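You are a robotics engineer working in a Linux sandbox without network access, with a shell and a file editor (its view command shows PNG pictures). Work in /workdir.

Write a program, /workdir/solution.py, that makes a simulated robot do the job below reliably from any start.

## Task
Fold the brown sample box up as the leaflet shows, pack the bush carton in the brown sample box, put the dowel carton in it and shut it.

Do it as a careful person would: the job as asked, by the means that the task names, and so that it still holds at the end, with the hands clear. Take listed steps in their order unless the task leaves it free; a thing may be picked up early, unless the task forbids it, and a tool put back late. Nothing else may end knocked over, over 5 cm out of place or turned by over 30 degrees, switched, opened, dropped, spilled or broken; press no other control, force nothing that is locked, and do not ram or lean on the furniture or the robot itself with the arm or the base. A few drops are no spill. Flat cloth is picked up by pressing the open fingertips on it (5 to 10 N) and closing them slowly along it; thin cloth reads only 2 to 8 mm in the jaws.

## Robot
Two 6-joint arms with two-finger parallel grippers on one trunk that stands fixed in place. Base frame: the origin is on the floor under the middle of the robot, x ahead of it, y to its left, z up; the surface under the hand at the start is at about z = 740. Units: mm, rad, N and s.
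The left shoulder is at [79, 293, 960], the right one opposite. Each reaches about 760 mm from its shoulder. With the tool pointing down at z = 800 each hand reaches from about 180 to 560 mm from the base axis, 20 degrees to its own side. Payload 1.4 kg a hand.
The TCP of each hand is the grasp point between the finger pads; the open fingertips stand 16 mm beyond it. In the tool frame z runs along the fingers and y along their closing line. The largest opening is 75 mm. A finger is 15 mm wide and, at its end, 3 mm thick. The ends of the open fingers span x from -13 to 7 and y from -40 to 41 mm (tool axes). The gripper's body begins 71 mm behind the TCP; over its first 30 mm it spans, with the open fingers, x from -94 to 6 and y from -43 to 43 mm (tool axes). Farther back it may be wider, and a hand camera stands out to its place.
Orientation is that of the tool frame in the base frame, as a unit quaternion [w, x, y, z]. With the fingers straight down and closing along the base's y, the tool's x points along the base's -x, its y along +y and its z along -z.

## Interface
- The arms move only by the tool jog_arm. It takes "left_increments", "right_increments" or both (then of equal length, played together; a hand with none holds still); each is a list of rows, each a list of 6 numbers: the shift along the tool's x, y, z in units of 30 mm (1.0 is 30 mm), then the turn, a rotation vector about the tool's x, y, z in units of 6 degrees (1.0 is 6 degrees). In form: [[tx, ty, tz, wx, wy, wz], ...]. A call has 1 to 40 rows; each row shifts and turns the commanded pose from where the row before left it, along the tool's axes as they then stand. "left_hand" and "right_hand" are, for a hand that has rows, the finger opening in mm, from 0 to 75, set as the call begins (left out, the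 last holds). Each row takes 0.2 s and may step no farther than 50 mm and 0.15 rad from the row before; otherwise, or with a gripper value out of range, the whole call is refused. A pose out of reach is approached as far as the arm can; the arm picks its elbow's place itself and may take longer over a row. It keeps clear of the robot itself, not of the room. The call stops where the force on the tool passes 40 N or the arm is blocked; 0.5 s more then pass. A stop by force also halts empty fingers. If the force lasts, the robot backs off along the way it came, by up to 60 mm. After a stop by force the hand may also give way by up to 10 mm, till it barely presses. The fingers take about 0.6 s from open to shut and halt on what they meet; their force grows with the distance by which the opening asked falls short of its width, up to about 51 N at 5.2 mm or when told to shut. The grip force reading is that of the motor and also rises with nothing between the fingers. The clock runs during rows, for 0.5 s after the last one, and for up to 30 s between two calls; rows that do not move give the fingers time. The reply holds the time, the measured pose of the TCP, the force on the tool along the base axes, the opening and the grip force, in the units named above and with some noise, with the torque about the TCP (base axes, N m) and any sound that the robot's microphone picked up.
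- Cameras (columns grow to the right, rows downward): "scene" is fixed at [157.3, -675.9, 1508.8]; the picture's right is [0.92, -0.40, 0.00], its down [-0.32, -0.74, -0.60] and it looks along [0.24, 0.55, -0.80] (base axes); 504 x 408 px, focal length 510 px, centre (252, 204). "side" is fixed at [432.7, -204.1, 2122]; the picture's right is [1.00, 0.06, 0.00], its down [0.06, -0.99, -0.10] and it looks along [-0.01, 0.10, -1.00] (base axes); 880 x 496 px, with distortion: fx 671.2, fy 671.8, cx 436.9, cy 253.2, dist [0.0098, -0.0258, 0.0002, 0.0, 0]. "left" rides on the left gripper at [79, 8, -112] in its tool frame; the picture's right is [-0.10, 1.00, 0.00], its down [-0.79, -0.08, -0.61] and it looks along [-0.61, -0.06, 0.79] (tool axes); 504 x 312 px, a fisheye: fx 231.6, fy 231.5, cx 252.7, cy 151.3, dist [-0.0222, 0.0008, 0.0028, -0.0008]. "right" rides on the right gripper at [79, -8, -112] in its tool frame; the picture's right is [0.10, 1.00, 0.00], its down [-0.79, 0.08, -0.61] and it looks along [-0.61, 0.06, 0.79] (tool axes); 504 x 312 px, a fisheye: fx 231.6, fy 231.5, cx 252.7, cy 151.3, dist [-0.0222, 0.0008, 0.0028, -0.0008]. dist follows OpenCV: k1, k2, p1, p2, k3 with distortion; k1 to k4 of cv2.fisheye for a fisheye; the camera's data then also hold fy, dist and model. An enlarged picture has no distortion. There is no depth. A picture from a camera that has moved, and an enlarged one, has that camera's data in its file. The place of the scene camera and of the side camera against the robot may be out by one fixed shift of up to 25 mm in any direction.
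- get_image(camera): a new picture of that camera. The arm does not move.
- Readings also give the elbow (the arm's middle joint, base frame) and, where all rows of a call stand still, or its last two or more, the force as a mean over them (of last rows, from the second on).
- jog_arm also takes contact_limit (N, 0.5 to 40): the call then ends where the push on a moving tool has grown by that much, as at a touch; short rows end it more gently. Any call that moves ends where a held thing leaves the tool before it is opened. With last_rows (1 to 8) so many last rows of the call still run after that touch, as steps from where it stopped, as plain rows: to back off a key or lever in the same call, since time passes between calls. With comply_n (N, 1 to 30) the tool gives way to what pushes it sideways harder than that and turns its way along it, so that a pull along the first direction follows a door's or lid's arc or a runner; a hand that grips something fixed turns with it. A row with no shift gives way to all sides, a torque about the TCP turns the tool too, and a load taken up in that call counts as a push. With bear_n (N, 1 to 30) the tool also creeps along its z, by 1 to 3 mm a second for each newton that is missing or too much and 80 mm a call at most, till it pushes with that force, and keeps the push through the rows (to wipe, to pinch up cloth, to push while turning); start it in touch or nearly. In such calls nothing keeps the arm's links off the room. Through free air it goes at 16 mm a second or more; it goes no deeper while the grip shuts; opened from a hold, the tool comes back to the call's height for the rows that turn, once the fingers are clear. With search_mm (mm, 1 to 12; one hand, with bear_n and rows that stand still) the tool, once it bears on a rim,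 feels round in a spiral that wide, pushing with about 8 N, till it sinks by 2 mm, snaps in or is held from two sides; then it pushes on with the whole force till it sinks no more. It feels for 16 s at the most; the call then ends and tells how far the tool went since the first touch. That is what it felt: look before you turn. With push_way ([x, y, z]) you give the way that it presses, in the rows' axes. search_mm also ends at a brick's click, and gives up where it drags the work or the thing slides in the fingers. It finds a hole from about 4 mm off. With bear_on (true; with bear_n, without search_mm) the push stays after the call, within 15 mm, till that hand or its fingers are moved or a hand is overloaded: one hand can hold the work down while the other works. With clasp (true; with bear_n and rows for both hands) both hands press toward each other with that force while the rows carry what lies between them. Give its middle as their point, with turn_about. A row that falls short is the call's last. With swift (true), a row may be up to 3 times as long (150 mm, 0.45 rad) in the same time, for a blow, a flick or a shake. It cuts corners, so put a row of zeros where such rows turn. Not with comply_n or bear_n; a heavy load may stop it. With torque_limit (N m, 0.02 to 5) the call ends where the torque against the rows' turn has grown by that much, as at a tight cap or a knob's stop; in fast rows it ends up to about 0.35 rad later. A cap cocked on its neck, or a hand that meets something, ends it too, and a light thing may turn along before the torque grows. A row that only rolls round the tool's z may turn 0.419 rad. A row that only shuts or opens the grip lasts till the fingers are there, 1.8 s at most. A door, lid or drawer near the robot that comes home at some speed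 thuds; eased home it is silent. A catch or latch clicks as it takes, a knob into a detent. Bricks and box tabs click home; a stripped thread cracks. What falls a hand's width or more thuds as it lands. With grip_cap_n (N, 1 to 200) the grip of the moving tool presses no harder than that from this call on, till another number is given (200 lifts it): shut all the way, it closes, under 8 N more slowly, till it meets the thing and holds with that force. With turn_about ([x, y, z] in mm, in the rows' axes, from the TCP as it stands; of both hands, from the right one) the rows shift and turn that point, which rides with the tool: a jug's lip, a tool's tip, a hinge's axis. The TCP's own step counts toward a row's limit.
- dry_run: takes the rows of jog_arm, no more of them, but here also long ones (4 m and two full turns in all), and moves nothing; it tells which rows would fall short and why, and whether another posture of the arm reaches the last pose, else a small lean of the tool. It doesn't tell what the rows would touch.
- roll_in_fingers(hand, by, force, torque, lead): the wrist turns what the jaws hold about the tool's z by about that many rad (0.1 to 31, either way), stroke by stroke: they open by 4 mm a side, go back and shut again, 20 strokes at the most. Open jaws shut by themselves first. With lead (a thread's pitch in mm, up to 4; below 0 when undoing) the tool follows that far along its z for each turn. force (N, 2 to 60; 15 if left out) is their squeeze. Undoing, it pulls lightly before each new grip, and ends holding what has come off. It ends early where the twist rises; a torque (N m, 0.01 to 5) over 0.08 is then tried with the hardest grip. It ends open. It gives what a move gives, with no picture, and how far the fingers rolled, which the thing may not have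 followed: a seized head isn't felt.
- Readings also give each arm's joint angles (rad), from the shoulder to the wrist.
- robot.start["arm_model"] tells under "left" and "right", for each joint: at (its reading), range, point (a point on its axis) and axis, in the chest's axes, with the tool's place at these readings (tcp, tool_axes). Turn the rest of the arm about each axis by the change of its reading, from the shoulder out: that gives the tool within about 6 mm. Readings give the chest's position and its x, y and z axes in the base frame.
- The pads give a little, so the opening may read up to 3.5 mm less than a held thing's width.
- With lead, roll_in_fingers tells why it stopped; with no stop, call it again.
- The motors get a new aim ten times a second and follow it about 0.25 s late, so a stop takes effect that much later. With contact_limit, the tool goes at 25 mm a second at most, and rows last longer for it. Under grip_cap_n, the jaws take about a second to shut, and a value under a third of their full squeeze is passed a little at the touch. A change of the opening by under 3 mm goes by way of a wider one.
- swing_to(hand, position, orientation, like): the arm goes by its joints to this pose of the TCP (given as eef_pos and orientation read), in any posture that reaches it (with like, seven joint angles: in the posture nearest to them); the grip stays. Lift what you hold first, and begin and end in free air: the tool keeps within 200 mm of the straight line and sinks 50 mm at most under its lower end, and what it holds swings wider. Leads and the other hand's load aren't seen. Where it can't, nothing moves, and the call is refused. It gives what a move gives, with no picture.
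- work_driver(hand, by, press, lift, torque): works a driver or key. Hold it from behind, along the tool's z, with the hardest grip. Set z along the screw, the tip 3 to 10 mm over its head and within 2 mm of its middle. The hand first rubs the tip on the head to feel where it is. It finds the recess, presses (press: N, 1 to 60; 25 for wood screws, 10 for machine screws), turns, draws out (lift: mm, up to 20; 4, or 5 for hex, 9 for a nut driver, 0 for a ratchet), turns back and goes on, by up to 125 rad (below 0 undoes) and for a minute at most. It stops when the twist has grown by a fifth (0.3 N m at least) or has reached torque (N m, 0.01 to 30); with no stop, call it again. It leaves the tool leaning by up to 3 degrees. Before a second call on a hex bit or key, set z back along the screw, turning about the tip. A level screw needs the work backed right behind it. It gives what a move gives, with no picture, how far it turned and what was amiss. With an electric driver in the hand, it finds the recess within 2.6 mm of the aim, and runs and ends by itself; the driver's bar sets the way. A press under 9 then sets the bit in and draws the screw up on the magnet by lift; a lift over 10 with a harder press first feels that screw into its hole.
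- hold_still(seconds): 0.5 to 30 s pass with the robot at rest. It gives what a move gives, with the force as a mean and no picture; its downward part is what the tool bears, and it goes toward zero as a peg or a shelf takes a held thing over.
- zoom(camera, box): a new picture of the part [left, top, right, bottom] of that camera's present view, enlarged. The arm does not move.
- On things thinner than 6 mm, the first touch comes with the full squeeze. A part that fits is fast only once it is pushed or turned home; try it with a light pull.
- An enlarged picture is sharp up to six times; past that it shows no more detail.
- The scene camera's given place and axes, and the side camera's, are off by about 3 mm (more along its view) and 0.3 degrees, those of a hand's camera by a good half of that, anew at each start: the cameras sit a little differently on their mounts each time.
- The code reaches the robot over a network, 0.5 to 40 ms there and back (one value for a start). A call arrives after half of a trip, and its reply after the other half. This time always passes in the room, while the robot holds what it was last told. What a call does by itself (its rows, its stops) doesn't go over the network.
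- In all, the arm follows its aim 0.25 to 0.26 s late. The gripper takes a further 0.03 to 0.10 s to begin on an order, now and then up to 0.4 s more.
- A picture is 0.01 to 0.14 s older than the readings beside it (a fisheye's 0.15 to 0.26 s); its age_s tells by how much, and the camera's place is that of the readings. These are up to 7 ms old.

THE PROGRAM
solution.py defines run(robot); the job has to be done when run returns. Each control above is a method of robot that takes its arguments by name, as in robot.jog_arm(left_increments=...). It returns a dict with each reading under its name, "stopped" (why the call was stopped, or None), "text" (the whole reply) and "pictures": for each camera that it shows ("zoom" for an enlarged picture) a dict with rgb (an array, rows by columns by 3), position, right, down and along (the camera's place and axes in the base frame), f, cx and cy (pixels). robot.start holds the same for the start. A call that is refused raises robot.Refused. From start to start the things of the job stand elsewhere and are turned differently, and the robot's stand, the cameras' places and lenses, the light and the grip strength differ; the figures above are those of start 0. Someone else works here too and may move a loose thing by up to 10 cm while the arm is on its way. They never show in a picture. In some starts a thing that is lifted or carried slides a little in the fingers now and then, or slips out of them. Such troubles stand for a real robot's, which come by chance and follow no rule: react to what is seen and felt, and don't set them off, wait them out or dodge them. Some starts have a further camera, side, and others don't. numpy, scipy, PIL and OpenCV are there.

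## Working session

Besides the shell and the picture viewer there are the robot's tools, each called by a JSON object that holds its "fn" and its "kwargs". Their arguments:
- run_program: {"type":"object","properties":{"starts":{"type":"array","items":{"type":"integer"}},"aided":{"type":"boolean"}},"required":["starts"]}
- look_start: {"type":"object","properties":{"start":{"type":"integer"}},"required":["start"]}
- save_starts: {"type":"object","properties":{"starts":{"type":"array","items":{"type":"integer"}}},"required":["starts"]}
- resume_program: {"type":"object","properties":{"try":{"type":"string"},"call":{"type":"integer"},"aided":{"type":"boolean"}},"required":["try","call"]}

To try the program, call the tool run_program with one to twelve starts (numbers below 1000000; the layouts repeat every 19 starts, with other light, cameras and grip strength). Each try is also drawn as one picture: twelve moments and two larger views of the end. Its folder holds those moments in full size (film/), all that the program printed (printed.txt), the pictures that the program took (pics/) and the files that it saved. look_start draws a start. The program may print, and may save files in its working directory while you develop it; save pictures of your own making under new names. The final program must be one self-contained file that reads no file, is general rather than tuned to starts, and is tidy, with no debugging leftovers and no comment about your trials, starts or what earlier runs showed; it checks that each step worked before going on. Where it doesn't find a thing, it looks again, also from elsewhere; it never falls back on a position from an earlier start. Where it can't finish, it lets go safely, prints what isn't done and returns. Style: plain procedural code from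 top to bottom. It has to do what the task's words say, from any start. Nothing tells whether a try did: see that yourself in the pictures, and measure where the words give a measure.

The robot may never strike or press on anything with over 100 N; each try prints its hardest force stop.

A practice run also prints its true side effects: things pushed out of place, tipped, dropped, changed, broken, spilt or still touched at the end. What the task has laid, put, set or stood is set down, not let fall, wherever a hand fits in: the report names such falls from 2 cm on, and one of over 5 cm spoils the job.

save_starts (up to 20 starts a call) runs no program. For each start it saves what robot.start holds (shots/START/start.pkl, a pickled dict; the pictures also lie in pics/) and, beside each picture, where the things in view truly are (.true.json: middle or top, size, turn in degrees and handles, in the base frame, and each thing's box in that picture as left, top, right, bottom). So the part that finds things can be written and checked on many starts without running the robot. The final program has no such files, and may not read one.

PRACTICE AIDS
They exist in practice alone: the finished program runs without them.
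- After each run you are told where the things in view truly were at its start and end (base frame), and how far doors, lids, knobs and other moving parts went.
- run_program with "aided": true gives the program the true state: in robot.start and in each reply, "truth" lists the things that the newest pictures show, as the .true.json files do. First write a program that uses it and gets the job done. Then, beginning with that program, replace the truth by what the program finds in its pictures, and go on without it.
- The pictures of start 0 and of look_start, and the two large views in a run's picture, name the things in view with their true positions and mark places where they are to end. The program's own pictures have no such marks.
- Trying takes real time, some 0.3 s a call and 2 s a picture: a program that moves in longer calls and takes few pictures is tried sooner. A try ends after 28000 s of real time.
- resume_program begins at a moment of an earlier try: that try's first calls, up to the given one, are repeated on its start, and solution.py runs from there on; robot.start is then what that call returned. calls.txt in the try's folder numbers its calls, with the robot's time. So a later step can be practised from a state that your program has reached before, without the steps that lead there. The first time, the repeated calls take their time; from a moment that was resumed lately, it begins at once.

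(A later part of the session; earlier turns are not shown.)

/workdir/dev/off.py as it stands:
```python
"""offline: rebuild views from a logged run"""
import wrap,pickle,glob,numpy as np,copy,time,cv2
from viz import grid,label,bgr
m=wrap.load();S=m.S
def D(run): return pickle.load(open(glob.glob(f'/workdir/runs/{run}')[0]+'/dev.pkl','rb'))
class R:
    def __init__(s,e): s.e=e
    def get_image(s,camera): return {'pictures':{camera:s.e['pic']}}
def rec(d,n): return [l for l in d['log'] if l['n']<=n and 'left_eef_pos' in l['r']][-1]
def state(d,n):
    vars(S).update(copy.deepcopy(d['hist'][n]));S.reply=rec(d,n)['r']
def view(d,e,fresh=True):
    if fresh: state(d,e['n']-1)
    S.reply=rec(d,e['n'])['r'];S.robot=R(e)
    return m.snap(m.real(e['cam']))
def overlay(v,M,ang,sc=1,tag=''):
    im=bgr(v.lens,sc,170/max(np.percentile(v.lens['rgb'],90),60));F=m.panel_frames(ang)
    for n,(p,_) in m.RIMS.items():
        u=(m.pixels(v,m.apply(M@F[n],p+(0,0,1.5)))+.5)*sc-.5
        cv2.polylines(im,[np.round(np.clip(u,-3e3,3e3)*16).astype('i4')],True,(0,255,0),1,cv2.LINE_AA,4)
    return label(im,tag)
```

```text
wall 1563 near side:90 far side:90 near front ear:90 far front ear:90 front:90 top:80 inner:99 back:89 lid:94 near wing:88 far wing:88 flap:86

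start 75: the program ran to its end; ended at 1161 s after 665 calls; force stops 0; side effects: none; picture: runs/088_start75/film.png
truly, at the start (base frame, mm): brown sample box middle [310.0, -222.0, 741.0], turned 174.0 degrees; bush carton middle [609.0, 148.0, 748.0], turned -31.0 degrees; brown sample box inside top [310.0, -224.0, 743.0], turned 174.0 degrees; dowel carton middle [449.0, 108.0, 748.0], turned 160.0 degrees; brown sample box back wall middle [300.0, -326.0, 741.0], turned to -0.0 degrees (shut 90.0, open 0.0); brown sample box left side middle [429.0, -234.0, 741.0], turned to -0.0 degrees (shut 90.0, open 0.0); brown sample box left back ear middle [419.0, -336.0, 741.0], turned to 0.0 degrees (shut 90.0, open 0.0); brown sample box front wall middle [320.0, -119.0, 741.0], turned to -0.0 degrees (shut 90.0, open 0.0); brown sample box left front ear middle [439.0, -132.0, 741.0], turned to -0.0 degrees (shut 90.0, open 0.0); brown sample box lid middle [291.0, -425.0, 741.0], turned to 0.0 degrees (shut 90.0, open 0.0); brown sample box left lid wing middle [398.0, -439.0, 741.0], turned to 0.0 degrees (shut 90.0, open 0.0); brown sample box right side middle [192.0, -211.0, 741.0], turned to -0.0 degrees (shut 90.0, open 0.0); brown sample box right back ear middle [182.0, -313.0, 741.0], turned to 0.0 degrees (shut 90.0, open 0.0); brown sample box wall top middle [323.0, -88.0, 741.0], turned to -0.0 degrees (shut 90.0, open 0.0); brown sample box inner wall middle [326.0, -58.0, 741.0], turned to -0.0 degrees (shut 90.0, open 0.0); brown sample box right front ear middle [202.0, -109.0, 741.0], turned to -0.0 degrees (shut 90.0, open 0.0)
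truly, at the end (base frame, mm): brown sample box middle [378.0, -17.0, 741.0], turned 177.0 degrees; bush carton middle [412.0, -16.0, 751.0], turned -92.0 degrees; brown sample box inside top [378.0, -18.0, 743.0], turned 177.0 degrees; dowel carton middle [345.0, -11.0, 751.0], turned 87.0 degrees; brown sample box wall top middle [382.0, 57.0, 797.0], turned to 82.5 degrees (shut 90.0, open 0.0); brown sample box front wall middle [382.0, 60.0, 769.0], turned to 89.5 degrees (shut 90.0, open 0.0); brown sample box inner wall middle [381.0, 53.0, 770.0], turned to 96.7 degrees (shut 90.0, open 0.0); brown sample box lid flap middle [381.0, 49.0, 767.0], turned to 86.8 degrees (shut 90.0, open 0.0); brown sample box right front ear middle [319.0, 59.0, 769.0], turned to 89.6 degrees (shut 90.0, open 0.0); brown sample box left front ear middle [444.0, 54.0, 769.0], turned to 89.6 degrees (shut 90.0, open 0.0); brown sample box lid middle [378.0, -22.0, 793.0], turned to 93.2 degrees (shut 90.0, open 0.0); brown sample box right lid wing middle [291.0, -16.0, 772.0], turned to 90.1 degrees (shut 90.0, open 0.0); brown sample box left lid wing middle [465.0, -24.0, 772.0], turned to 88.1 degrees (shut 90.0, open 0.0); brown sample box right side middle [286.0, -12.0, 769.0], turned to 89.6 degrees (shut 90.0, open 0.0); brown sample box left side middle [470.0, -21.0, 769.0], turned to 89.6 degrees (shut 90.0, open 0.0); brown sample box back wall middle [374.0, -94.0, 769.0], turned to 89.4 degrees (shut 90.0, open 0.0)
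truly, parts that move: brown sample box back wall turns from 90 (shut) to 0 (open) degrees: -0 at the start, -1.7 to 90.4 on the way, 89.4 at the end; brown sample box left side turns from 90 (shut) to 0 (open) degrees: -0 at the start, -0 to 141.4 on the way, 89.6 at the end; brown sample box left back ear turns from 90 (shut) to 0 (open) degrees: 0 at the start, -11 to 153.5 on the way, 89.6 at the end; brown sample box front wall turns from 90 (shut) to 0 (open) degrees: -0 at the start, -0.5 to 90.9 on the way, 89.5 at the end; brown sample box left front ear turns from 90 (shut) to 0 (open) degrees: -0 at the start, -10.8 to 137.4 on the way, 89.6 at the end; brown sample box lid turns from 90 (shut) to 0 (open) degrees: 0 at the start, -1.9 to 93.2 on the way, 93.2 at the end; brown sample box left lid wing turns from 90 (shut) to 0 (open) degrees: 0 at the start, 0 to 149 on the way, 88.1 at the end; brown sample box right side turns from 90 (shut) to 0 (open) degrees: -0 at the start, -0 to 140.3 on the way, 89.6 at the end
== find_blank True call 12 t8 [ 310 -222  175]
== park_cartons True call 41 t52 [ 310 -222  175]
== lay_out_blank True call 80 t114 [340 -46 180]
== fold_sides True call 215 t328 [397 -22 176]
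== fold_ears True call 320 t543 [374 -30 176]
  [350] ['roll_front', 'lock_front'] heard: click, click
== fold_front True call 357 t635 [374 -30 176]
== crease_lid True call 575 t995 [378 -13 177]
== raise_back True call 603 t1059 [378 -13 178]
== pack_bush True call 618 t1079 [378 -13 178]
== pack_dowel True call 633 t1099 [378 -13 178]
== shut_box True call 665 t1161 [378 -17 177]
wall 1230 near side:90 far side:90 near front ear:90 far front ear:90 front:90 top:82 inner:97 back:89 lid:93 near wing:90 far wing:88 flap:87

start 76: the program ran to its end; ended at 1111 s after 656 calls; force stops 0; side effects: none; picture: runs/088_start76/film.png
truly, at the start (base frame, mm): brown sample box middle [389.0, -144.0, 741.0], turned -175.0 degrees; bush carton middle [468.0, 200.0, 748.0], turned 18.0 degrees; brown sample box inside top [389.0, -146.0, 743.0], turned -175.0 degrees; dowel carton middle [366.0, 298.0, 748.0], turned -1.0 degrees; brown sample box right side middle [271.0, -154.0, 741.0], turned to -0.0 degrees (shut 90.0, open 0.0); brown sample box right front ear middle [262.0, -52.0, 741.0], turned to -0.0 degrees (shut 90.0, open 0.0); brown sample box front wall middle [381.0, -40.0, 741.0], turned to -0.0 degrees (shut 90.0, open 0.0); brown sample box wall top middle [378.0, -9.0, 741.0], turned to -0.0 degrees (shut 90.0, open 0.0); brown sample box inner wall middle [376.0, 21.0, 741.0], turned to -0.0 degrees (shut 90.0, open 0.0); brown sample box right back ear middle [279.0, -256.0, 741.0], turned to 0.0 degrees (shut 90.0, open 0.0); brown sample box back wall middle [398.0, -248.0, 741.0], turned to -0.0 degrees (shut 90.0, open 0.0); brown sample box left side middle [508.0, -134.0, 741.0], turned to -0.0 degrees (shut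 90.0, open 0.0); brown sample box left front ear middle [499.0, -32.0, 741.0], turned to -0.0 degrees (shut 90.0, open 0.0); brown sample box left back ear middle [516.0, -237.0, 741.0], turned to 0.0 degrees (shut 90.0, open 0.0); brown sample box right lid wing middle [299.0, -359.0, 741.0], turned to 0.0 degrees (shut 90.0, open 0.0); brown sample box lid middle [406.0, -347.0, 741.0], turned to 0.0 degrees (shut 90.0, open 0.0)
truly, at the end (base frame, mm): brown sample box middle [375.0, -16.0, 741.0], turned 177.0 degrees; bush carton middle [409.0, -17.0, 751.0], turned -93.0 degrees; brown sample box inside top [375.0, -17.0, 743.0], turned 177.0 degrees; dowel carton middle [341.0, -10.0, 751.0], turned -93.0 degrees; brown sample box wall top middle [379.0, 58.0, 797.0], turned to 80.0 degrees (shut 90.0, open 0.0); brown sample box front wall middle [379.0, 61.0, 769.0], turned to 89.6 degrees (shut 90.0, open 0.0); brown sample box inner wall middle [379.0, 54.0, 771.0], turned to 99.2 degrees (shut 90.0, open 0.0); brown sample box lid flap middle [379.0, 50.0, 767.0], turned to 87.3 degrees (shut 90.0, open 0.0); brown sample box right front ear middle [317.0, 60.0, 769.0], turned to 89.6 degrees (shut 90.0, open 0.0); brown sample box left front ear middle [441.0, 55.0, 769.0], turned to 89.6 degrees (shut 90.0, open 0.0); brown sample box lid middle [375.0, -21.0, 793.0], turned to 92.9 degrees (shut 90.0, open 0.0); brown sample box right lid wing middle [289.0, -15.0, 772.0], turned to 91.5 degrees (shut 90.0, open 0.0); brown sample box left lid wing middle [463.0, -23.0, 772.0], turned to 88.2 degrees (shut 90.0, open 0.0); brown sample box right side middle [284.0, -12.0, 769.0], turned to 89.5 degrees (shut 90.0, open 0.0); brown sample box left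 side middle [467.0, -20.0, 769.0], turned to 89.5 degrees (shut 90.0, open 0.0); brown sample box back wall middle [372.0, -92.0, 769.0], turned to 89.7 degrees (shut 90.0, open 0.0)
truly, parts that move: brown sample box right side turns from 90 (shut) to 0 (open) degrees: -0 at the start, -0 to 140.5 on the way, 89.5 at the end; brown sample box right front ear turns from 90 (shut) to 0 (open) degrees: -0 at the start, -8.9 to 137.6 on the way, 89.6 at the end; brown sample box front wall turns from 90 (shut) to 0 (open) degrees: -0 at the start, -0.6 to 90.7 on the way, 89.6 at the end; brown sample box wall top turns from 90 (shut) to 0 (open) degrees: -0 at the start, -0.5 to 81.8 on the way, 80 at the end; brown sample box inner wall turns from 90 (shut) to 0 (open) degrees: -0 at the start, -0 to 122.9 on the way, 99.2 at the end; brown sample box right back ear turns from 90 (shut) to 0 (open) degrees: 0 at the start, -9.1 to 150.7 on the way, 89.6 at the end; brown sample box back wall turns from 90 (shut) to 0 (open) degrees: -0 at the start, -1.2 to 90.4 on the way, 89.7 at the end; brown sample box left side turns from 90 (shut) to 0 (open) degrees: -0 at the start, -0 to 142.8 on the way, 89.5 at the end
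== find_blank True call 12 t8 [ 389 -144  185]
== park_cartons True call 33 t32 [ 389 -144  185]
== lay_out_blank True call 63 t72 [338 -42 180]
== fold_sides True call 182 t266 [395 -22 175]
== fold_ears True call 303 t498 [370 -26 177]
  [334] ['roll_front', 'lock_front'] heard: click, click
== fold_front True call 341 t590 [371 -26 177]
== crease_lid True call 566 t947 [375 -12 177]
== raise_back True call 594 t1011 [375 -13 177]
== pack_bush True call 609 t1030 [375 -13 177]
== pack_dowel True call 624 t1051 [375 -13 177]
== shut_box True call 656 t1111 [375 -16 177]
wall 1194 near side:90 far side:90 near front ear:90 far front ear:90 front:90 top:80 inner:99 back:90 lid:93 near wing:92 far wing:88 flap:87

start 77: the program ran to its end; ended at 1265 s after 715 calls; force stops 0; side effects: none; picture: runs/088_start77/film.png
truly, at the start (base frame, mm): brown sample box middle [443.0, -338.0, 741.0], turned 164.0 degrees; bush carton middle [623.0, 146.0, 748.0], turned -106.0 degrees; brown sample box inside top [443.0, -340.0, 743.0], turned 164.0 degrees; dowel carton middle [435.0, 76.0, 748.0], turned -172.0 degrees; brown sample box right front ear middle [357.0, -206.0, 741.0], turned to -0.0 degrees (shut 90.0, open 0.0); brown sample box right side middle [329.0, -305.0, 741.0], turned to -0.0 degrees (shut 90.0, open 0.0); brown sample box front wall middle [472.0, -238.0, 741.0], turned to -0.0 degrees (shut 90.0, open 0.0); brown sample box wall top middle [481.0, -208.0, 741.0], turned to -0.0 degrees (shut 90.0, open 0.0); brown sample box inner wall middle [489.0, -179.0, 741.0], turned to -0.0 degrees (shut 90.0, open 0.0); brown sample box right back ear middle [300.0, -403.0, 741.0], turned to 0.0 degrees (shut 90.0, open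 0.0); brown sample box back wall middle [414.0, -438.0, 741.0], turned to -0.0 degrees (shut 90.0, open 0.0); brown sample box left front ear middle [586.0, -272.0, 741.0], turned to -0.0 degrees (shut 90.0, open 0.0); brown sample box left side middle [558.0, -371.0, 741.0], turned to -0.0 degrees (shut 90.0, open 0.0); brown sample box right lid wing middle [282.0, -506.0, 741.0], turned to 0.0 degrees (shut 90.0, open 0.0); brown sample box lid middle [387.0, -533.0, 741.0], turned to 0.0 degrees (shut 90.0, open 0.0); brown sample box left back ear middle [529.0, -470.0, 741.0], turned to 0.0 degrees (shut 90.0, open 0.0)
truly, at the end (base frame, mm): brown sample box middle [381.0, -12.0, 741.0], turned 177.0 degrees; bush carton middle [412.0, -11.0, 751.0], turned 87.0 degrees; brown sample box inside top [380.0, -14.0, 743.0], turned 177.0 degrees; dowel carton middle [345.0, -4.0, 751.0], turned 87.0 degrees; brown sample box wall top middle [385.0, 61.0, 797.0], turned to 79.0 degrees (shut 90.0, open 0.0); brown sample box front wall middle [385.0, 64.0, 769.0], turned to 89.6 degrees (shut 90.0, open 0.0); brown sample box inner wall middle [384.0, 57.0, 771.0], turned to 100.1 degrees (shut 90.0, open 0.0); brown sample box lid flap middle [384.0, 54.0, 767.0], turned to 87.4 degrees (shut 90.0, open 0.0); brown sample box right front ear middle [322.0, 64.0, 769.0], turned to 89.6 degrees (shut 90.0, open 0.0); brown sample box left front ear middle [447.0, 58.0, 769.0], turned to 89.6 degrees (shut 90.0, open 0.0); brown sample box lid middle [380.0, -17.0, 793.0], turned to 92.8 degrees (shut 90.0, open 0.0); brown sample box right lid wing middle [294.0, -10.0, 772.0], turned to 90.9 degrees (shut 90.0, open 0.0); brown sample box left lid wing middle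 [468.0, -20.0, 772.0], turned to 88.1 degrees (shut 90.0, open 0.0); brown sample box right side middle [289.0, -7.0, 769.0], turned to 89.5 degrees (shut 90.0, open 0.0); brown sample box left side middle [472.0, -17.0, 769.0], turned to 89.6 degrees (shut 90.0, open 0.0); brown sample box back wall middle [376.0, -89.0, 769.0], turned to 89.8 degrees (shut 90.0, open 0.0)
truly, parts that move: brown sample box right front ear turns from 90 (shut) to 0 (open) degrees: -0 at the start, -11.3 to 138.5 on the way, 89.6 at the end; brown sample box right side turns from 90 (shut) to 0 (open) degrees: -0 at the start, -0 to 141.6 on the way, 89.5 at the end; brown sample box front wall turns from 90 (shut) to 0 (open) degrees: -0 at the start, -0.4 to 90.7 on the way, 89.6 at the end; brown sample box wall top turns from 90 (shut) to 0 (open) degrees: -0 at the start, -0.5 to 80.5 on the way, 79 at the end; brown sample box inner wall turns from 90 (shut) to 0 (open) degrees: -0 at the start, -0 to 122.6 on the way, 100.1 at the end; brown sample box right back ear turns from 90 (shut) to 0 (open) degrees: 0 at the start, -11.5 to 150.9 on the way, 89.6 at the end; brown sample box back wall turns from 90 (shut) to 0 (open) degrees: -0 at the start, -1.8 to 90.4 on the way, 89.8 at the end; brown sample box left front ear turns from 90 (shut) to 0 (open) degrees: -0 at the start, -13.5 to 139.2 on the way, 89.6 at the end
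== find_blank True call 12 t9 [ 443 -338  164]
== park_cartons True call 41 t54 [ 443 -338  164]
== lay_out_blank True call 81 t116 [339 -30 182]
== fold_sides True call 231 t367 [414 -21 174]
== fold_ears True call 354 t606 [374 -20 179]
  [384] ['roll_front', 'lock_front'] heard: click, click
== fold_front True call 391 t697 [375 -19 178]
== crease_lid True call 625 t1099 [381 -10 177]
== raise_back True call 653 t1163 [380 -10 177]
== pack_bush True call 668 t1183 [380 -10 177]
== pack_dowel True call 683 t1205 [380 -10 177]
== shut_box True call 715 t1265 [381 -12 177]
wall 1379 near side:90 far side:90 near front ear:90 far front ear:90 front:90 top:79 inner:100 back:90 lid:93 near wing:91 far wing:88 flap:87

start 78: the program ran to its end; ended at 1203 s after 714 calls; force stops 0; side effects: none; picture: runs/088_start78/film.png
truly, at the start (base frame, mm): brown sample box middle [294.0, -165.0, 741.0], turned -157.0 degrees; bush carton middle [613.0, 251.0, 748.0], turned -139.0 degrees; brown sample box inside top [294.0, -167.0, 743.0], turned -157.0 degrees; dowel carton middle [513.0, 175.0, 748.0], turned 87.0 degrees; brown sample box left side middle [404.0, -119.0, 741.0], turned to -0.0 degrees (shut 90.0, open 0.0); brown sample box left back ear middle [443.0, -214.0, 741.0], turned to 0.0 degrees (shut 90.0, open 0.0); brown sample box back wall middle [334.0, -261.0, 741.0], turned to -0.0 degrees (shut 90.0, open 0.0); brown sample box left front ear middle [364.0, -25.0, 741.0], turned to -0.0 degrees (shut 90.0, open 0.0); brown sample box front wall middle [253.0, -69.0, 741.0], turned to -0.0 degrees (shut 90.0, open 0.0); brown sample box wall top middle [241.0, -40.0, 741.0], turned to -0.0 degrees (shut 90.0, open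 0.0); brown sample box right side middle [184.0, -211.0, 741.0], turned to -0.0 degrees (shut 90.0, open 0.0); brown sample box inner wall middle [230.0, -12.0, 741.0], turned to -0.0 degrees (shut 90.0, open 0.0); brown sample box lid middle [372.0, -353.0, 741.0], turned to 0.0 degrees (shut 90.0, open 0.0); brown sample box left lid wing middle [473.0, -314.0, 741.0], turned to 0.0 degrees (shut 90.0, open 0.0); brown sample box right back ear middle [223.0, -306.0, 741.0], turned to 0.0 degrees (shut 90.0, open 0.0); brown sample box right front ear middle [144.0, -116.0, 741.0], turned to -0.0 degrees (shut 90.0, open 0.0)
truly, at the end (base frame, mm): brown sample box middle [376.0, -14.0, 741.0], turned 177.0 degrees; bush carton middle [409.0, -15.0, 751.0], turned 87.0 degrees; brown sample box inside top [376.0, -16.0, 743.0], turned 177.0 degrees; dowel carton middle [341.0, -8.0, 751.0], turned -93.0 degrees; brown sample box wall top middle [380.0, 59.0, 797.0], turned to 79.5 degrees (shut 90.0, open 0.0); brown sample box front wall middle [380.0, 62.0, 769.0], turned to 89.6 degrees (shut 90.0, open 0.0); brown sample box inner wall middle [380.0, 55.0, 771.0], turned to 99.7 degrees (shut 90.0, open 0.0); brown sample box lid flap middle [379.0, 51.0, 767.0], turned to 86.6 degrees (shut 90.0, open 0.0); brown sample box left front ear middle [442.0, 56.0, 769.0], turned to 89.6 degrees (shut 90.0, open 0.0); brown sample box lid middle [375.0, -20.0, 793.0], turned to 93.5 degrees (shut 90.0, open 0.0); brown sample box right lid wing middle [290.0, -13.0, 772.0], turned to 92.3 degrees (shut 90.0, open 0.0); brown sample box right side middle [284.0, -9.0, 769.0], turned to 89.6 degrees (shut 90.0, open 0.0); brown sample box left lid wing middle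 [463.0, -23.0, 772.0], turned to 88.2 degrees (shut 90.0, open 0.0); brown sample box left side middle [467.0, -19.0, 769.0], turned to 89.6 degrees (shut 90.0, open 0.0); brown sample box back wall middle [372.0, -91.0, 769.0], turned to 89.1 degrees (shut 90.0, open 0.0); brown sample box right back ear middle [310.0, -84.0, 769.0], turned to 89.6 degrees (shut 90.0, open 0.0)
truly, parts that move: brown sample box left side turns from 90 (shut) to 0 (open) degrees: -0 at the start, -0 to 142.7 on the way, 89.6 at the end; brown sample box left back ear turns from 90 (shut) to 0 (open) degrees: 0 at the start, -13.8 to 153.4 on the way, 89.6 at the end; brown sample box back wall turns from 90 (shut) to 0 (open) degrees: -0 at the start, -0.6 to 90.5 on the way, 89.1 at the end; brown sample box left front ear turns from 90 (shut) to 0 (open) degrees: -0 at the start, -13.6 to 138.9 on the way, 89.6 at the end; brown sample box front wall turns from 90 (shut) to 0 (open) degrees: -0 at the start, -0.2 to 90.6 on the way, 89.6 at the end; brown sample box wall top turns from 90 (shut) to 0 (open) degrees: -0 at the start, -1.4 to 80.8 on the way, 79.5 at the end; brown sample box right side turns from 90 (shut) to 0 (open) degrees: -0 at the start, -0 to 141.9 on the way, 89.6 at the end; brown sample box inner wall turns from 90 (shut) to 0 (open) degrees: -0 at the start, -0.1 to 125 on the way, 99.7 at the end
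== find_blank True call 12 t8 [ 294 -165  203]
== park_cartons True call 52 t65 [ 294 -165  202]
== lay_out_blank True call 91 t124 [338 -32 182]
== fold_sides True call 243 t365 [407 -19 172]
== fold_ears True call 363 t595 [364 -24 176]
  [393] ['roll_front', 'lock_front'] heard: click, click
== fold_front True call 400 t686 [365 -23 176]
== crease_lid True call 624 t1040 [376  -8 177]
== raise_back True call 652 t1103 [376  -9 177]
== pack_bush True call 667 t1122 [376  -9 177]
== pack_dowel True call 682 t1144 [376  -9 177]
== shut_box True call 714 t1203 [376 -14 177]
wall 1346 near side:90 far side:90 near front ear:90 far front ear:90 front:90 top:80 inner:100 back:89 lid:94 near wing:92 far wing:88 flap:87

start 79: the program ran to its end; ended at 1199 s after 693 calls; force stops 0; side effects: none; picture: runs/088_start79/film.png
truly, at the start (base frame, mm): brown sample box middle [352.0, -135.0, 741.0], turned 167.0 degrees; bush carton middle [612.0, 173.0, 748.0], turned -75.0 degrees; brown sample box inside top [351.0, -136.0, 743.0], turned 167.0 degrees; dowel carton middle [439.0, 100.0, 748.0], turned -34.0 degrees; brown sample box right side middle [235.0, -109.0, 741.0], turned to -0.0 degrees (shut 90.0, open 0.0); brown sample box front wall middle [374.0, -33.0, 741.0], turned to -0.0 degrees (shut 90.0, open 0.0); brown sample box right front ear middle [258.0, -9.0, 741.0], turned to -0.0 degrees (shut 90.0, open 0.0); brown sample box wall top middle [381.0, -3.0, 741.0], turned to -0.0 degrees (shut 90.0, open 0.0); brown sample box back wall middle [329.0, -237.0, 741.0], turned to -0.0 degrees (shut 90.0, open 0.0); brown sample box right back ear middle [213.0, -209.0, 741.0], turned to 0.0 degrees (shut 90.0, open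 0.0); brown sample box inner wall middle [388.0, 27.0, 741.0], turned to -0.0 degrees (shut 90.0, open 0.0); brown sample box left side middle [468.0, -161.0, 741.0], turned to -0.0 degrees (shut 90.0, open 0.0); brown sample box left front ear middle [490.0, -61.0, 741.0], turned to -0.0 degrees (shut 90.0, open 0.0); brown sample box left back ear middle [445.0, -261.0, 741.0], turned to 0.0 degrees (shut 90.0, open 0.0); brown sample box lid middle [307.0, -333.0, 741.0], turned to 0.0 degrees (shut 90.0, open 0.0); brown sample box right lid wing middle [201.0, -313.0, 741.0], turned to 0.0 degrees (shut 90.0, open 0.0)
truly, at the end (base frame, mm): brown sample box middle [379.0, -19.0, 741.0], turned 177.0 degrees; bush carton middle [413.0, -20.0, 751.0], turned -94.0 degrees; brown sample box inside top [379.0, -20.0, 743.0], turned 177.0 degrees; dowel carton middle [343.0, -13.0, 751.0], turned -94.0 degrees; brown sample box wall top middle [383.0, 55.0, 797.0], turned to 79.1 degrees (shut 90.0, open 0.0); brown sample box front wall middle [383.0, 58.0, 769.0], turned to 89.6 degrees (shut 90.0, open 0.0); brown sample box inner wall middle [383.0, 51.0, 771.0], turned to 100.1 degrees (shut 90.0, open 0.0); brown sample box lid flap middle [383.0, 47.0, 767.0], turned to 86.1 degrees (shut 90.0, open 0.0); brown sample box left front ear middle [445.0, 51.0, 769.0], turned to 89.6 degrees (shut 90.0, open 0.0); brown sample box lid middle [379.0, -25.0, 793.0], turned to 93.9 degrees (shut 90.0, open 0.0); brown sample box right lid wing middle [292.0, -17.0, 772.0], turned to 91.2 degrees (shut 90.0, open 0.0); brown sample box right side middle [287.0, -13.0, 769.0], turned to 89.6 degrees (shut 90.0, open 0.0); brown sample box left lid wing middle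 [466.0, -28.0, 772.0], turned to 88.1 degrees (shut 90.0, open 0.0); brown sample box left side middle [470.0, -24.0, 769.0], turned to 89.6 degrees (shut 90.0, open 0.0); brown sample box back wall middle [374.0, -96.0, 769.0], turned to 88.8 degrees (shut 90.0, open 0.0); brown sample box right back ear middle [312.0, -88.0, 769.0], turned to 89.5 degrees (shut 90.0, open 0.0)
truly, parts that move: brown sample box right side turns from 90 (shut) to 0 (open) degrees: -0 at the start, -0 to 141.5 on the way, 89.6 at the end; brown sample box front wall turns from 90 (shut) to 0 (open) degrees: -0 at the start, -1.7 to 91.7 on the way, 89.6 at the end; brown sample box right front ear turns from 90 (shut) to 0 (open) degrees: -0 at the start, -11 to 136.7 on the way, 89.6 at the end; brown sample box wall top turns from 90 (shut) to 0 (open) degrees: -0 at the start, -3.3 to 81.4 on the way, 79.1 at the end; brown sample box back wall turns from 90 (shut) to 0 (open) degrees: -0 at the start, -1.5 to 90.4 on the way, 88.8 at the end; brown sample box right back ear turns from 90 (shut) to 0 (open) degrees: 0 at the start, -11.2 to 150.2 on the way, 89.5 at the end; brown sample box inner wall turns from 90 (shut) to 0 (open) degrees: -0 at the start, -0 to 123.1 on the way, 100.1 at the end; brown sample box left side turns from 90 (shut) to 0 (open) degrees: -0 at the start, -0 to 141 on the way, 89.6 at the end
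== find_blank True call 12 t9 [ 352 -135  167]
== park_cartons True call 41 t54 [ 352 -135  168]
== lay_out_blank True call 71 t94 [341 -41 181]
== fold_sides True call 244 t392 [415 -20 175]
== fold_ears True call 365 t623 [373 -27 177]
  [395] ['roll_front', 'lock_front'] heard: click, click
== fold_front True call 402 t716 [373 -27 177]
== crease_lid True call 603 t1033 [378 -12 177]
== raise_back True call 631 t1097 [378 -13 177]
== pack_bush True call 646 t1116 [378 -13 177]
== pack_dowel True call 661 t1138 [378 -13 177]
== shut_box True call 693 t1199 [379 -19 177]
wall 1266 near side:90 far side:90 near front ear:90 far front ear:90 front:90 top:79 inner:100 back:89 lid:94 near wing:91 far wing:88 flap:86

start 80: the program ran to its end; ended at 1124 s after 648 calls; force stops 1, the hardest at 40 N; side effects: none; picture: runs/088_start80/film.png
truly, at the start (base frame, mm): brown sample box middle [424.0, -219.0, 741.0], turned -177.0 degrees; bush carton middle [618.0, 111.0, 748.0], turned 9.0 degrees; brown sample box inside top [424.0, -221.0, 743.0], turned -177.0 degrees; dowel carton middle [452.0, 284.0, 748.0], turned -49.0 degrees; brown sample box right front ear middle [301.0, -122.0, 741.0], turned to -0.0 degrees (shut 90.0, open 0.0); brown sample box right side middle [305.0, -225.0, 741.0], turned to -0.0 degrees (shut 90.0, open 0.0); brown sample box front wall middle [419.0, -115.0, 741.0], turned to -0.0 degrees (shut 90.0, open 0.0); brown sample box wall top middle [418.0, -84.0, 741.0], turned to -0.0 degrees (shut 90.0, open 0.0); brown sample box inner wall middle [417.0, -54.0, 741.0], turned to -0.0 degrees (shut 90.0, open 0.0); brown sample box right back ear middle [310.0, -327.0, 741.0], turned to 0.0 degrees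 (shut 90.0, open 0.0); brown sample box back wall middle [429.0, -324.0, 741.0], turned to -0.0 degrees (shut 90.0, open 0.0); brown sample box left front ear middle [538.0, -112.0, 741.0], turned to -0.0 degrees (shut 90.0, open 0.0); brown sample box left side middle [543.0, -214.0, 741.0], turned to -0.0 degrees (shut 90.0, open 0.0); brown sample box right lid wing middle [325.0, -431.0, 741.0], turned to 0.0 degrees (shut 90.0, open 0.0); brown sample box lid middle [433.0, -423.0, 741.0], turned to 0.0 degrees (shut 90.0, open 0.0); brown sample box left back ear middle [548.0, -317.0, 741.0], turned to 0.0 degrees (shut 90.0, open 0.0)
truly, at the end (base frame, mm): brown sample box middle [378.0, -14.0, 741.0], turned 176.0 degrees; bush carton middle [412.0, -13.0, 751.0], turned -93.0 degrees; brown sample box inside top [378.0, -16.0, 743.0], turned 176.0 degrees; dowel carton middle [342.0, -8.0, 751.0], turned -94.0 degrees; brown sample box wall top middle [383.0, 59.0, 797.0], turned to 80.8 degrees (shut 90.0, open 0.0); brown sample box front wall middle [383.0, 63.0, 769.0], turned to 89.6 degrees (shut 90.0, open 0.0); brown sample box inner wall middle [383.0, 56.0, 770.0], turned to 98.4 degrees (shut 90.0, open 0.0); brown sample box lid flap middle [382.0, 52.0, 767.0], turned to 87.4 degrees (shut 90.0, open 0.0); brown sample box right front ear middle [321.0, 63.0, 769.0], turned to 89.6 degrees (shut 90.0, open 0.0); brown sample box left front ear middle [445.0, 55.0, 769.0], turned to 89.6 degrees (shut 90.0, open 0.0); brown sample box lid middle [378.0, -19.0, 793.0], turned to 92.8 degrees (shut 90.0, open 0.0); brown sample box right lid wing middle [291.0, -11.0, 772.0], turned to 90.5 degrees (shut 90.0, open 0.0); brown sample box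 right side middle [286.0, -8.0, 769.0], turned to 89.5 degrees (shut 90.0, open 0.0); brown sample box left lid wing middle [465.0, -23.0, 772.0], turned to 88.2 degrees (shut 90.0, open 0.0); brown sample box left side middle [469.0, -20.0, 769.0], turned to 89.5 degrees (shut 90.0, open 0.0); brown sample box back wall middle [373.0, -91.0, 769.0], turned to 89.8 degrees (shut 90.0, open 0.0)
truly, parts that move: brown sample box right front ear turns from 90 (shut) to 0 (open) degrees: -0 at the start, -11.6 to 135.3 on the way, 89.6 at the end; brown sample box right side turns from 90 (shut) to 0 (open) degrees: -0 at the start, -0 to 141.8 on the way, 89.5 at the end; brown sample box front wall turns from 90 (shut) to 0 (open) degrees: -0 at the start, -2.7 to 92.2 on the way, 89.6 at the end; brown sample box wall top turns from 90 (shut) to 0 (open) degrees: -0 at the start, -0.7 to 82.1 on the way, 80.8 at the end; brown sample box inner wall turns from 90 (shut) to 0 (open) degrees: -0 at the start, -0 to 123.1 on the way, 98.4 at the end; brown sample box right back ear turns from 90 (shut) to 0 (open) degrees: 0 at the start, -11.8 to 151 on the way, 89.6 at the end; brown sample box back wall turns from 90 (shut) to 0 (open) degrees: -0 at the start, -2 to 90.4 on the way, 89.8 at the end; brown sample box left front ear turns from 90 (shut) to 0 (open) degrees: -0 at the start, -15.1 to 136.7 on the way, 89.6 at the end
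== find_blank True call 12 t8 [ 424 -219  183]
== park_cartons True call 31 t37 [ 424 -220  182]
== lay_out_blank True call 70 t93 [340 -47 180]
== fold_sides True call 192 t308 [393 -23 175]
== fold_ears True call 298 t518 [366 -21 177]
  [328] ['roll_front', 'lock_front'] heard: click, click
== fold_front True call 335 t610 [367 -20 177]
  [502] ['attempt', 'lift'] stopped in row 4 (right hand): the force on the tool passed its limit at 40 N (the readings are from after the stop); the commanded pose is now the measured one
lift: stopped in row 4 (right hand): the force on the tool passed its limit at 40 N (the readings are from after the stop); the commanded pose is now the measured one
== crease_lid True call 558 t961 [377 -11 177]
== raise_back True call 586 t1026 [377 -12 177]
== pack_bush True call 601 t1045 [377 -12 177]
== pack_dowel True call 616 t1064 [377 -12 177]
== shut_box True call 648 t1124 [378 -14 176]
wall 1192 near side:90 far side:90 near front ear:90 far front ear:90 front:90 top:81 inner:98 back:90 lid:93 near wing:90 far wing:88 flap:87

start 81: the program ran to its end; ended at 1134 s after 665 calls; force stops 0; side effects: none; picture: runs/088_start81/film.png
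truly, at the start (base frame, mm): brown sample box middle [363.0, -188.0, 741.0], turned 159.0 degrees; bush carton middle [588.0, 42.0, 748.0], turned -2.0 degrees; brown sample box inside top [362.0, -189.0, 743.0], turned 159.0 degrees; dowel carton middle [428.0, -23.0, 751.0], turned -98.0 degrees; brown sample box back wall middle [326.0, -285.0, 741.0], turned to -0.0 degrees (shut 90.0, open 0.0); brown sample box right back ear middle [215.0, -242.0, 741.0], turned to 0.0 degrees (shut 90.0, open 0.0); brown sample box right side middle [251.0, -146.0, 741.0], turned to -0.0 degrees (shut 90.0, open 0.0); brown sample box lid middle [291.0, -378.0, 741.0], turned to 0.0 degrees (shut 90.0, open 0.0); brown sample box left back ear middle [438.0, -326.0, 741.0], turned to 0.0 degrees (shut 90.0, open 0.0); brown sample box left side middle [474.0, -230.0, 741.0], turned to 0.0 degrees (shut 90.0, open 0.0); brown sample box right lid wing middle [189.0, -343.0, 741.0], turned to 0.0 degrees (shut 90.0, open 0.0); brown sample box front wall middle [399.0, -90.0, 741.0], turned to -0.0 degrees (shut 90.0, open 0.0); brown sample box left lid wing middle [391.0, -419.0, 741.0], turned to 0.0 degrees (shut 90.0, open 0.0); brown sample box right front ear middle [287.0, -50.0, 741.0], turned to -0.0 degrees (shut 90.0, open 0.0); brown sample box wall top middle [410.0, -61.0, 741.0], turned to -0.0 degrees (shut 90.0, open 0.0); brown sample box left front ear middle [510.0, -134.0, 741.0], turned to -0.0 degrees (shut 90.0, open 0.0)
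truly, at the end (base frame, mm): brown sample box middle [377.0, -17.0, 741.0], turned 177.0 degrees; bush carton middle [411.0, -18.0, 751.0], turned -93.0 degrees; brown sample box inside top [377.0, -18.0, 743.0], turned 177.0 degrees; dowel carton middle [343.0, -14.0, 751.0], turned -93.0 degrees; brown sample box wall top middle [381.0, 57.0, 797.0], turned to 79.2 degrees (shut 90.0, open 0.0); brown sample box front wall middle [382.0, 60.0, 769.0], turned to 89.6 degrees (shut 90.0, open 0.0); brown sample box inner wall middle [381.0, 53.0, 771.0], turned to 100.0 degrees (shut 90.0, open 0.0); brown sample box lid flap middle [381.0, 49.0, 767.0], turned to 87.4 degrees (shut 90.0, open 0.0); brown sample box right front ear middle [319.0, 60.0, 769.0], turned to 89.6 degrees (shut 90.0, open 0.0); brown sample box left front ear middle [444.0, 53.0, 769.0], turned to 89.6 degrees (shut 90.0, open 0.0); brown sample box lid middle [377.0, -22.0, 793.0], turned to 92.8 degrees (shut 90.0, open 0.0); brown sample box right lid wing middle [291.0, -15.0, 772.0], turned to 91.5 degrees (shut 90.0, open 0.0); brown sample box right side middle [286.0, -11.0, 769.0], turned to 89.5 degrees (shut 90.0, open 0.0); brown sample box left lid wing middle [465.0, -24.0, 772.0], turned to 88.1 degrees (shut 90.0, open 0.0); brown sample box left side middle [469.0, -22.0, 769.0], turned to 89.6 degrees (shut 90.0, open 0.0); brown sample box back wall middle [373.0, -93.0, 769.0], turned to 89.9 degrees (shut 90.0, open 0.0)
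truly, parts that move: brown sample box back wall turns from 90 (shut) to 0 (open) degrees: -0 at the start, -1.7 to 90.4 on the way, 89.9 at the end; brown sample box right back ear turns from 90 (shut) to 0 (open) degrees: 0 at the start, -10.6 to 150.5 on the way, 89.6 at the end; brown sample box right side turns from 90 (shut) to 0 (open) degrees: -0 at the start, -0 to 141.2 on the way, 89.5 at the end; brown sample box lid turns from 90 (shut) to 0 (open) degrees: 0 at the start, -0.6 to 92.8 on the way, 92.8 at the end; brown sample box left back ear turns from 90 (shut) to 0 (open) degrees: 0 at the start, -12.5 to 152.7 on the way, 89.7 at the end; brown sample box left side turns from 90 (shut) to 0 (open) degrees: 0 at the start, 0 to 142.1 on the way, 89.6 at the end; brown sample box right lid wing turns from 90 (shut) to 0 (open) degrees: 0 at the start, 0 to 155.1 on the way, 91.5 at the end; brown sample box front wall turns from 90 (shut) to 0 (open) degrees: -0 at the start, -0.8 to 90.7 on the way, 89.6 at the end
== find_blank True call 12 t8 [ 363 -188  159]
== park_cartons True call 41 t54 [ 363 -188  159]
== lay_out_blank True call 71 t98 [344 -49 177]
== fold_sides True call 193 t291 [389 -26 176]
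== fold_ears True call 316 t526 [371 -27 176]
  [347] ['roll_front', 'lock_front'] heard: click, click
== fold_front True call 354 t618 [371 -27 176]
== crease_lid True call 575 t972 [377 -13 177]
== raise_back True call 603 t1035 [377 -14 177]
== pack_bush True call 618 t1054 [377 -14 177]
== pack_dowel True call 633 t1074 [377 -14 177]
== shut_box True call 665 t1134 [377 -17 177]
wall 1282 near side:90 far side:90 near front ear:90 far front ear:90 front:90 top:79 inner:100 back:90 lid:93 near wing:92 far wing:88 flap:87

start 82: the program ran to its end; ended at 1107 s after 645 calls; force stops 0; side effects: none; picture: runs/088_start82/film.png
truly, at the start (base frame, mm): brown sample box middle [452.0, -60.0, 741.0], turned 153.0 degrees; bush carton middle [542.0, 210.0, 748.0], turned 35.0 degrees; brown sample box inside top [452.0, -61.0, 743.0], turned 153.0 degrees; dowel carton middle [517.0, 302.0, 748.0], turned -172.0 degrees; brown sample box lid flap middle [315.0, -324.0, 741.0], turned to 0.0 degrees (shut 90.0, open 0.0); brown sample box lid middle [359.0, -240.0, 741.0], turned to 0.0 degrees (shut 90.0, open 0.0); brown sample box left lid wing middle [453.0, -293.0, 741.0], turned to 0.0 degrees (shut 90.0, open 0.0); brown sample box right lid wing middle [261.0, -193.0, 741.0], turned to 0.0 degrees (shut 90.0, open 0.0); brown sample box back wall middle [404.0, -152.0, 741.0], turned to -0.0 degrees (shut 90.0, open 0.0); brown sample box left back ear middle [511.0, -205.0, 741.0], turned to 0.0 degrees (shut 90.0, open 0.0); brown sample box right back ear middle [299.0, -96.0, 741.0], turned to 0.0 degrees (shut 90.0, open 0.0)
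truly, at the end (base frame, mm): brown sample box middle [373.0, -9.0, 741.0], turned 178.0 degrees; bush carton middle [408.0, -9.0, 751.0], turned -92.0 degrees; brown sample box inside top [373.0, -11.0, 743.0], turned 178.0 degrees; dowel carton middle [338.0, -4.0, 751.0], turned 88.0 degrees; brown sample box wall top middle [376.0, 65.0, 797.0], turned to 81.4 degrees (shut 90.0, open 0.0); brown sample box front wall middle [376.0, 68.0, 769.0], turned to 89.5 degrees (shut 90.0, open 0.0); brown sample box inner wall middle [376.0, 61.0, 770.0], turned to 97.8 degrees (shut 90.0, open 0.0); brown sample box lid flap middle [376.0, 57.0, 767.0], turned to 87.4 degrees (shut 90.0, open 0.0); brown sample box right front ear middle [314.0, 67.0, 769.0], turned to 89.6 degrees (shut 90.0, open 0.0); brown sample box left front ear middle [439.0, 62.0, 769.0], turned to 89.6 degrees (shut 90.0, open 0.0); brown sample box lid middle [373.0, -14.0, 793.0], turned to 92.8 degrees (shut 90.0, open 0.0); brown sample box right lid wing middle [286.0, -8.0, 772.0], turned to 88.9 degrees (shut 90.0, open 0.0); brown sample box right side middle [282.0, -5.0, 769.0], turned to 89.5 degrees (shut 90.0, open 0.0); brown sample box left lid wing middle [461.0, -15.0, 772.0], turned to 88.1 degrees (shut 90.0, open 0.0); brown sample box left side middle [465.0, -12.0, 769.0], turned to 89.5 degrees (shut 90.0, open 0.0); brown sample box back wall middle [371.0, -85.0, 769.0], turned to 89.9 degrees (shut 90.0, open 0.0)
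truly, parts that move: brown sample box lid flap turns from 90 (shut) to 0 (open) degrees: 0 at the start, 0 to 112 on the way, 87.4 at the end; brown sample box lid turns from 90 (shut) to 0 (open) degrees: 0 at the start, -2.1 to 92.8 on the way, 92.8 at the end; brown sample box left lid wing turns from 90 (shut) to 0 (open) degrees: 0 at the start, 0 to 149 on the way, 88.1 at the end; brown sample box right lid wing turns from 90 (shut) to 0 (open) degrees: 0 at the start, 0 to 149.4 on the way, 88.9 at the end; brown sample box back wall turns from 90 (shut) to 0 (open) degrees: -0 at the start, -1.6 to 90.4 on the way, 89.9 at the end; brown sample box left back ear turns from 90 (shut) to 0 (open) degrees: 0 at the start, -14 to 152.5 on the way, 89.6 at the end; brown sample box right back ear turns from 90 (shut) to 0 (open) degrees: 0 at the start, -10.7 to 151.7 on the way, 89.6 at the end; brown sample box right front ear turns from 90 (shut) to 0 (open) degrees: -0 at the start, -10.5 to 135.9 on the way, 89.6 at the end
== find_blank True call 12 t9 [452 -60 152]
== park_cartons True call 40 t48 [452 -60 152]
== lay_out_blank True call 90 t124 [348 -41 177]
== fold_sides True call 211 t317 [396 -28 176]
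== fold_ears True call 317 t531 [370 -27 177]
  [348] ['roll_front', 'lock_front'] heard: click, click
== fold_front True call 355 t624 [370 -27 177]
== crease_lid True call 555 t941 [373  -5 178]
== raise_back True call 583 t1005 [373  -6 178]
== pack_bush True call 598 t1024 [373  -6 178]
== pack_dowel True call 613 t1046 [373  -6 178]
== shut_box True call 645 t1107 [373  -9 178]
wall 1189 near side:90 far side:90 near front ear:90 far front ear:90 front:90 top:81 inner:98 back:90 lid:93 near wing:89 far wing:88 flap:87
```

```bash
cd /workdir; cp -r dev/parts dev/keep/parts_088; cat dev/tr.py; head -14 runs/088_start68/notes.txt; echo; head -18 runs/088_start74/notes.txt; head -12 runs/088_start74/printed.txt
```

```text
"""trace of a run: tr.py RUN first last  (true angles that changed, tips, width, grip)"""
import sys
from off import *
d=D(sys.argv[1]);a,b=int(sys.argv[2]),int(sys.argv[3]);last={};lp=None
def short(n): return ''.join(w[0] for w in n.split()[:-1])+n.split()[-1][:4]
for l in d['log']:
    if l['n'] not in d['hist'] : continue
    side=d['hist'][l['n']].get('side',1)
    p,ang,c,tilt=wrap.truth(l['r'].get('truth'),side)
    if a<=l['n']<=b and l['name']!='get_image':
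        state(d,l['n']);out=[]
        for h in m.HANDS:
            if m.real(h)+'_increments' in l['args']:
                T=m.where(h);B=m.on_table(*(S.place));w=m.reading(h,'width')
                tp=m.apply(m.inv(B)@T,[(0,-w/2,16),(0,w/2,16)]).round().astype(int)
                out.append(f"{h[0]} {tp[0]}{tp[1] if w>3 else ''} w{w:.0f} G{m.reading(h,'gripper_force'):.0f} F{np.linalg.norm(m.reading(h,'force')):.0f}")
        ch=' '.join(f'{short(k)}:{v:.0f}' for k,v in ang.items() if abs(v-last.get(k,0))>=1.5)
        mv='' if p is None or (lp is not None and abs(p-lp).max()<1.5) else str(p.round().astype(int))
        if mv: lp=p
        print(l['n'],[f for f in l['stack'] if f not in('move','play','wait','attempt')][-1],*out,ch,mv,f'tilt{tilt:.0f}'*(tilt>1.5),(l['r'].get('stopped') or '')[:60])
        last.update({k:v for k,v in ang.items() if abs(v-last.get(k,0))>=1.5})
    elif l['n']<a: last.update(ang)
15 t16 carton dowel l True [452 109  71] [-0.  -0.8  1.2]
25 t31 carton bush l True [515 277  -7] [-1.   4.5  0.8]
42 t48 carton bush l False [436 251  -2] [ 0.4 -0.2 -1. ]
45 t52 look r  [ 406 -286  192]  d[ 3.  -3.6  0.2]  
54 t78 look r  [337 -66 179]  d[-0.6  0.   0.2]  
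63 t93 look r  [338 -43 180]  d[-0.8 -2.   0.2]  
84 t120 look r  [335 -43 181]  d[-2.9 -1.4  0.9] fside 2/0 
96 t135 look r  [332 -45 180]  d[-1.8 -3.1  0.6] fside 1/0 
111 t155 look r  [326 -45 181]  d[-0.6 -1.1  0.6] fside 14/15 
128 t179 look r  [328 -45 181]  d[-0.7 -1.   0.9] fside 30/32 
138 t202 look r  [326 -39 181]  d[-2.1 -1.6  0.7] fside 84/83 
148 t217 look r  [385 -26 175]  d[-2.8 -3.   0.6]  
151 t221 look r  [385 -21 175]  d[-2.9  1.9  0.3] nside 2/0 
169 t246 look r  [383 -21 175]  d[-2.7  1.4  0.2] nside 18/19 

15 t16 carton bush l True [567 221 162] [-3.   8.4  0.5]
22 t23 carton bush l True [572 217 161] [2.3 4.4 0.2]
32 t38 carton dowel l True [609  93   2] [ 53.7   9.2 -10.8]
40 t51 carton dowel l False [506  86  49] [ 2.5  4.6 -0.3]
43 t54 carton dowel l True [501  84  49] [-1.7  3.   0.1]
53 t69 look r  [ 346 -147  203]  d[ 0.1  5.1 -0.6]  
62 t87 look r  [328 -48 184]  d[-1.8  7.5 -0.4]  
83 t112 look r  [326 -50 184]  d[-2.9  5.8 -0.2] fside -2/0 
97 t139 look r  [318 -53 183]  d[-1.3  4.8 -0.6] fside 5/6 
105 t160 look r  [334 -36 180]  d[-4.3  7.2 -0.3]  
108 t163 look r  [339 -35 181]  d[1.1 8.5 0.4] fside 6/6 
126 t187 look r  [339 -35 181]  d[0.1 9.4 0.5] fside 22/24 
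144 t213 look r  [340 -39 180]  d[0.5 6.6 0.5] fside 39/39 
154 t237 look r  [339 -42 181]  d[-0.2  3.3 -0.1] fside 84/83 
166 t252 look r  [352 -46 175]  d[-34.8 -17.4  -0.5]  
175 t265 look r  [384 -23 176]  d[-3.   5.9 -0. ] nside 1/0 fside 81/80 
  choose way_across r (-15, 40, 1) 3
178 t268 look r  [383 -20 177]  d[-3.8  8.1  0.6] nside 5/0 
== find_blank True call 12 t9 [ 346 -152  204]
  [16] ['move_carton', 'pick'] stopped in row 5 (left hand): the force on the tool passed its limit at 40 N (the readings are from after the stop); the commanded pose is now the measured one
move_carton: stopped in row 5 (left hand): the force on the tool passed its limit at 40 N (the readings are from after the stop); the commanded pose is now the measured one
== park_cartons True call 50 t64 [ 346 -152  204]
== lay_out_blank True call 80 t104 [329 -56 184]
  [204] ['attempt', 'lift'] stopped in row 2 (right hand): the force on the tool passed its limit at 42 N (the readings are from after the stop); the commanded pose is now the measured one
lift: stopped in row 2 (right hand): the force on the tool passed its limit at 42 N (the readings are from after the stop); the commanded pose is now the measured one
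  [233] ['attempt', 'lift'] stopped in row 3 (right hand): the force on the tool passed its limit at 40 N (the readings are from after the stop); the commanded pose is now the measured one
lift: stopped in row 3 (right hand): the force on the tool passed its limit at 40 N (the readings are from after the stop); the commanded pose is now the measured one
glance: the right hand cannot reach its goal
  [239] ['attempt', 'retreat'] right hand out of reach, approached as far as the arm can: row 1 (row 1: joint 4 at its end (1 is at the shoulder); short by 22.0 mm and 0.0 rad)
could not draw back: a row fell short
```

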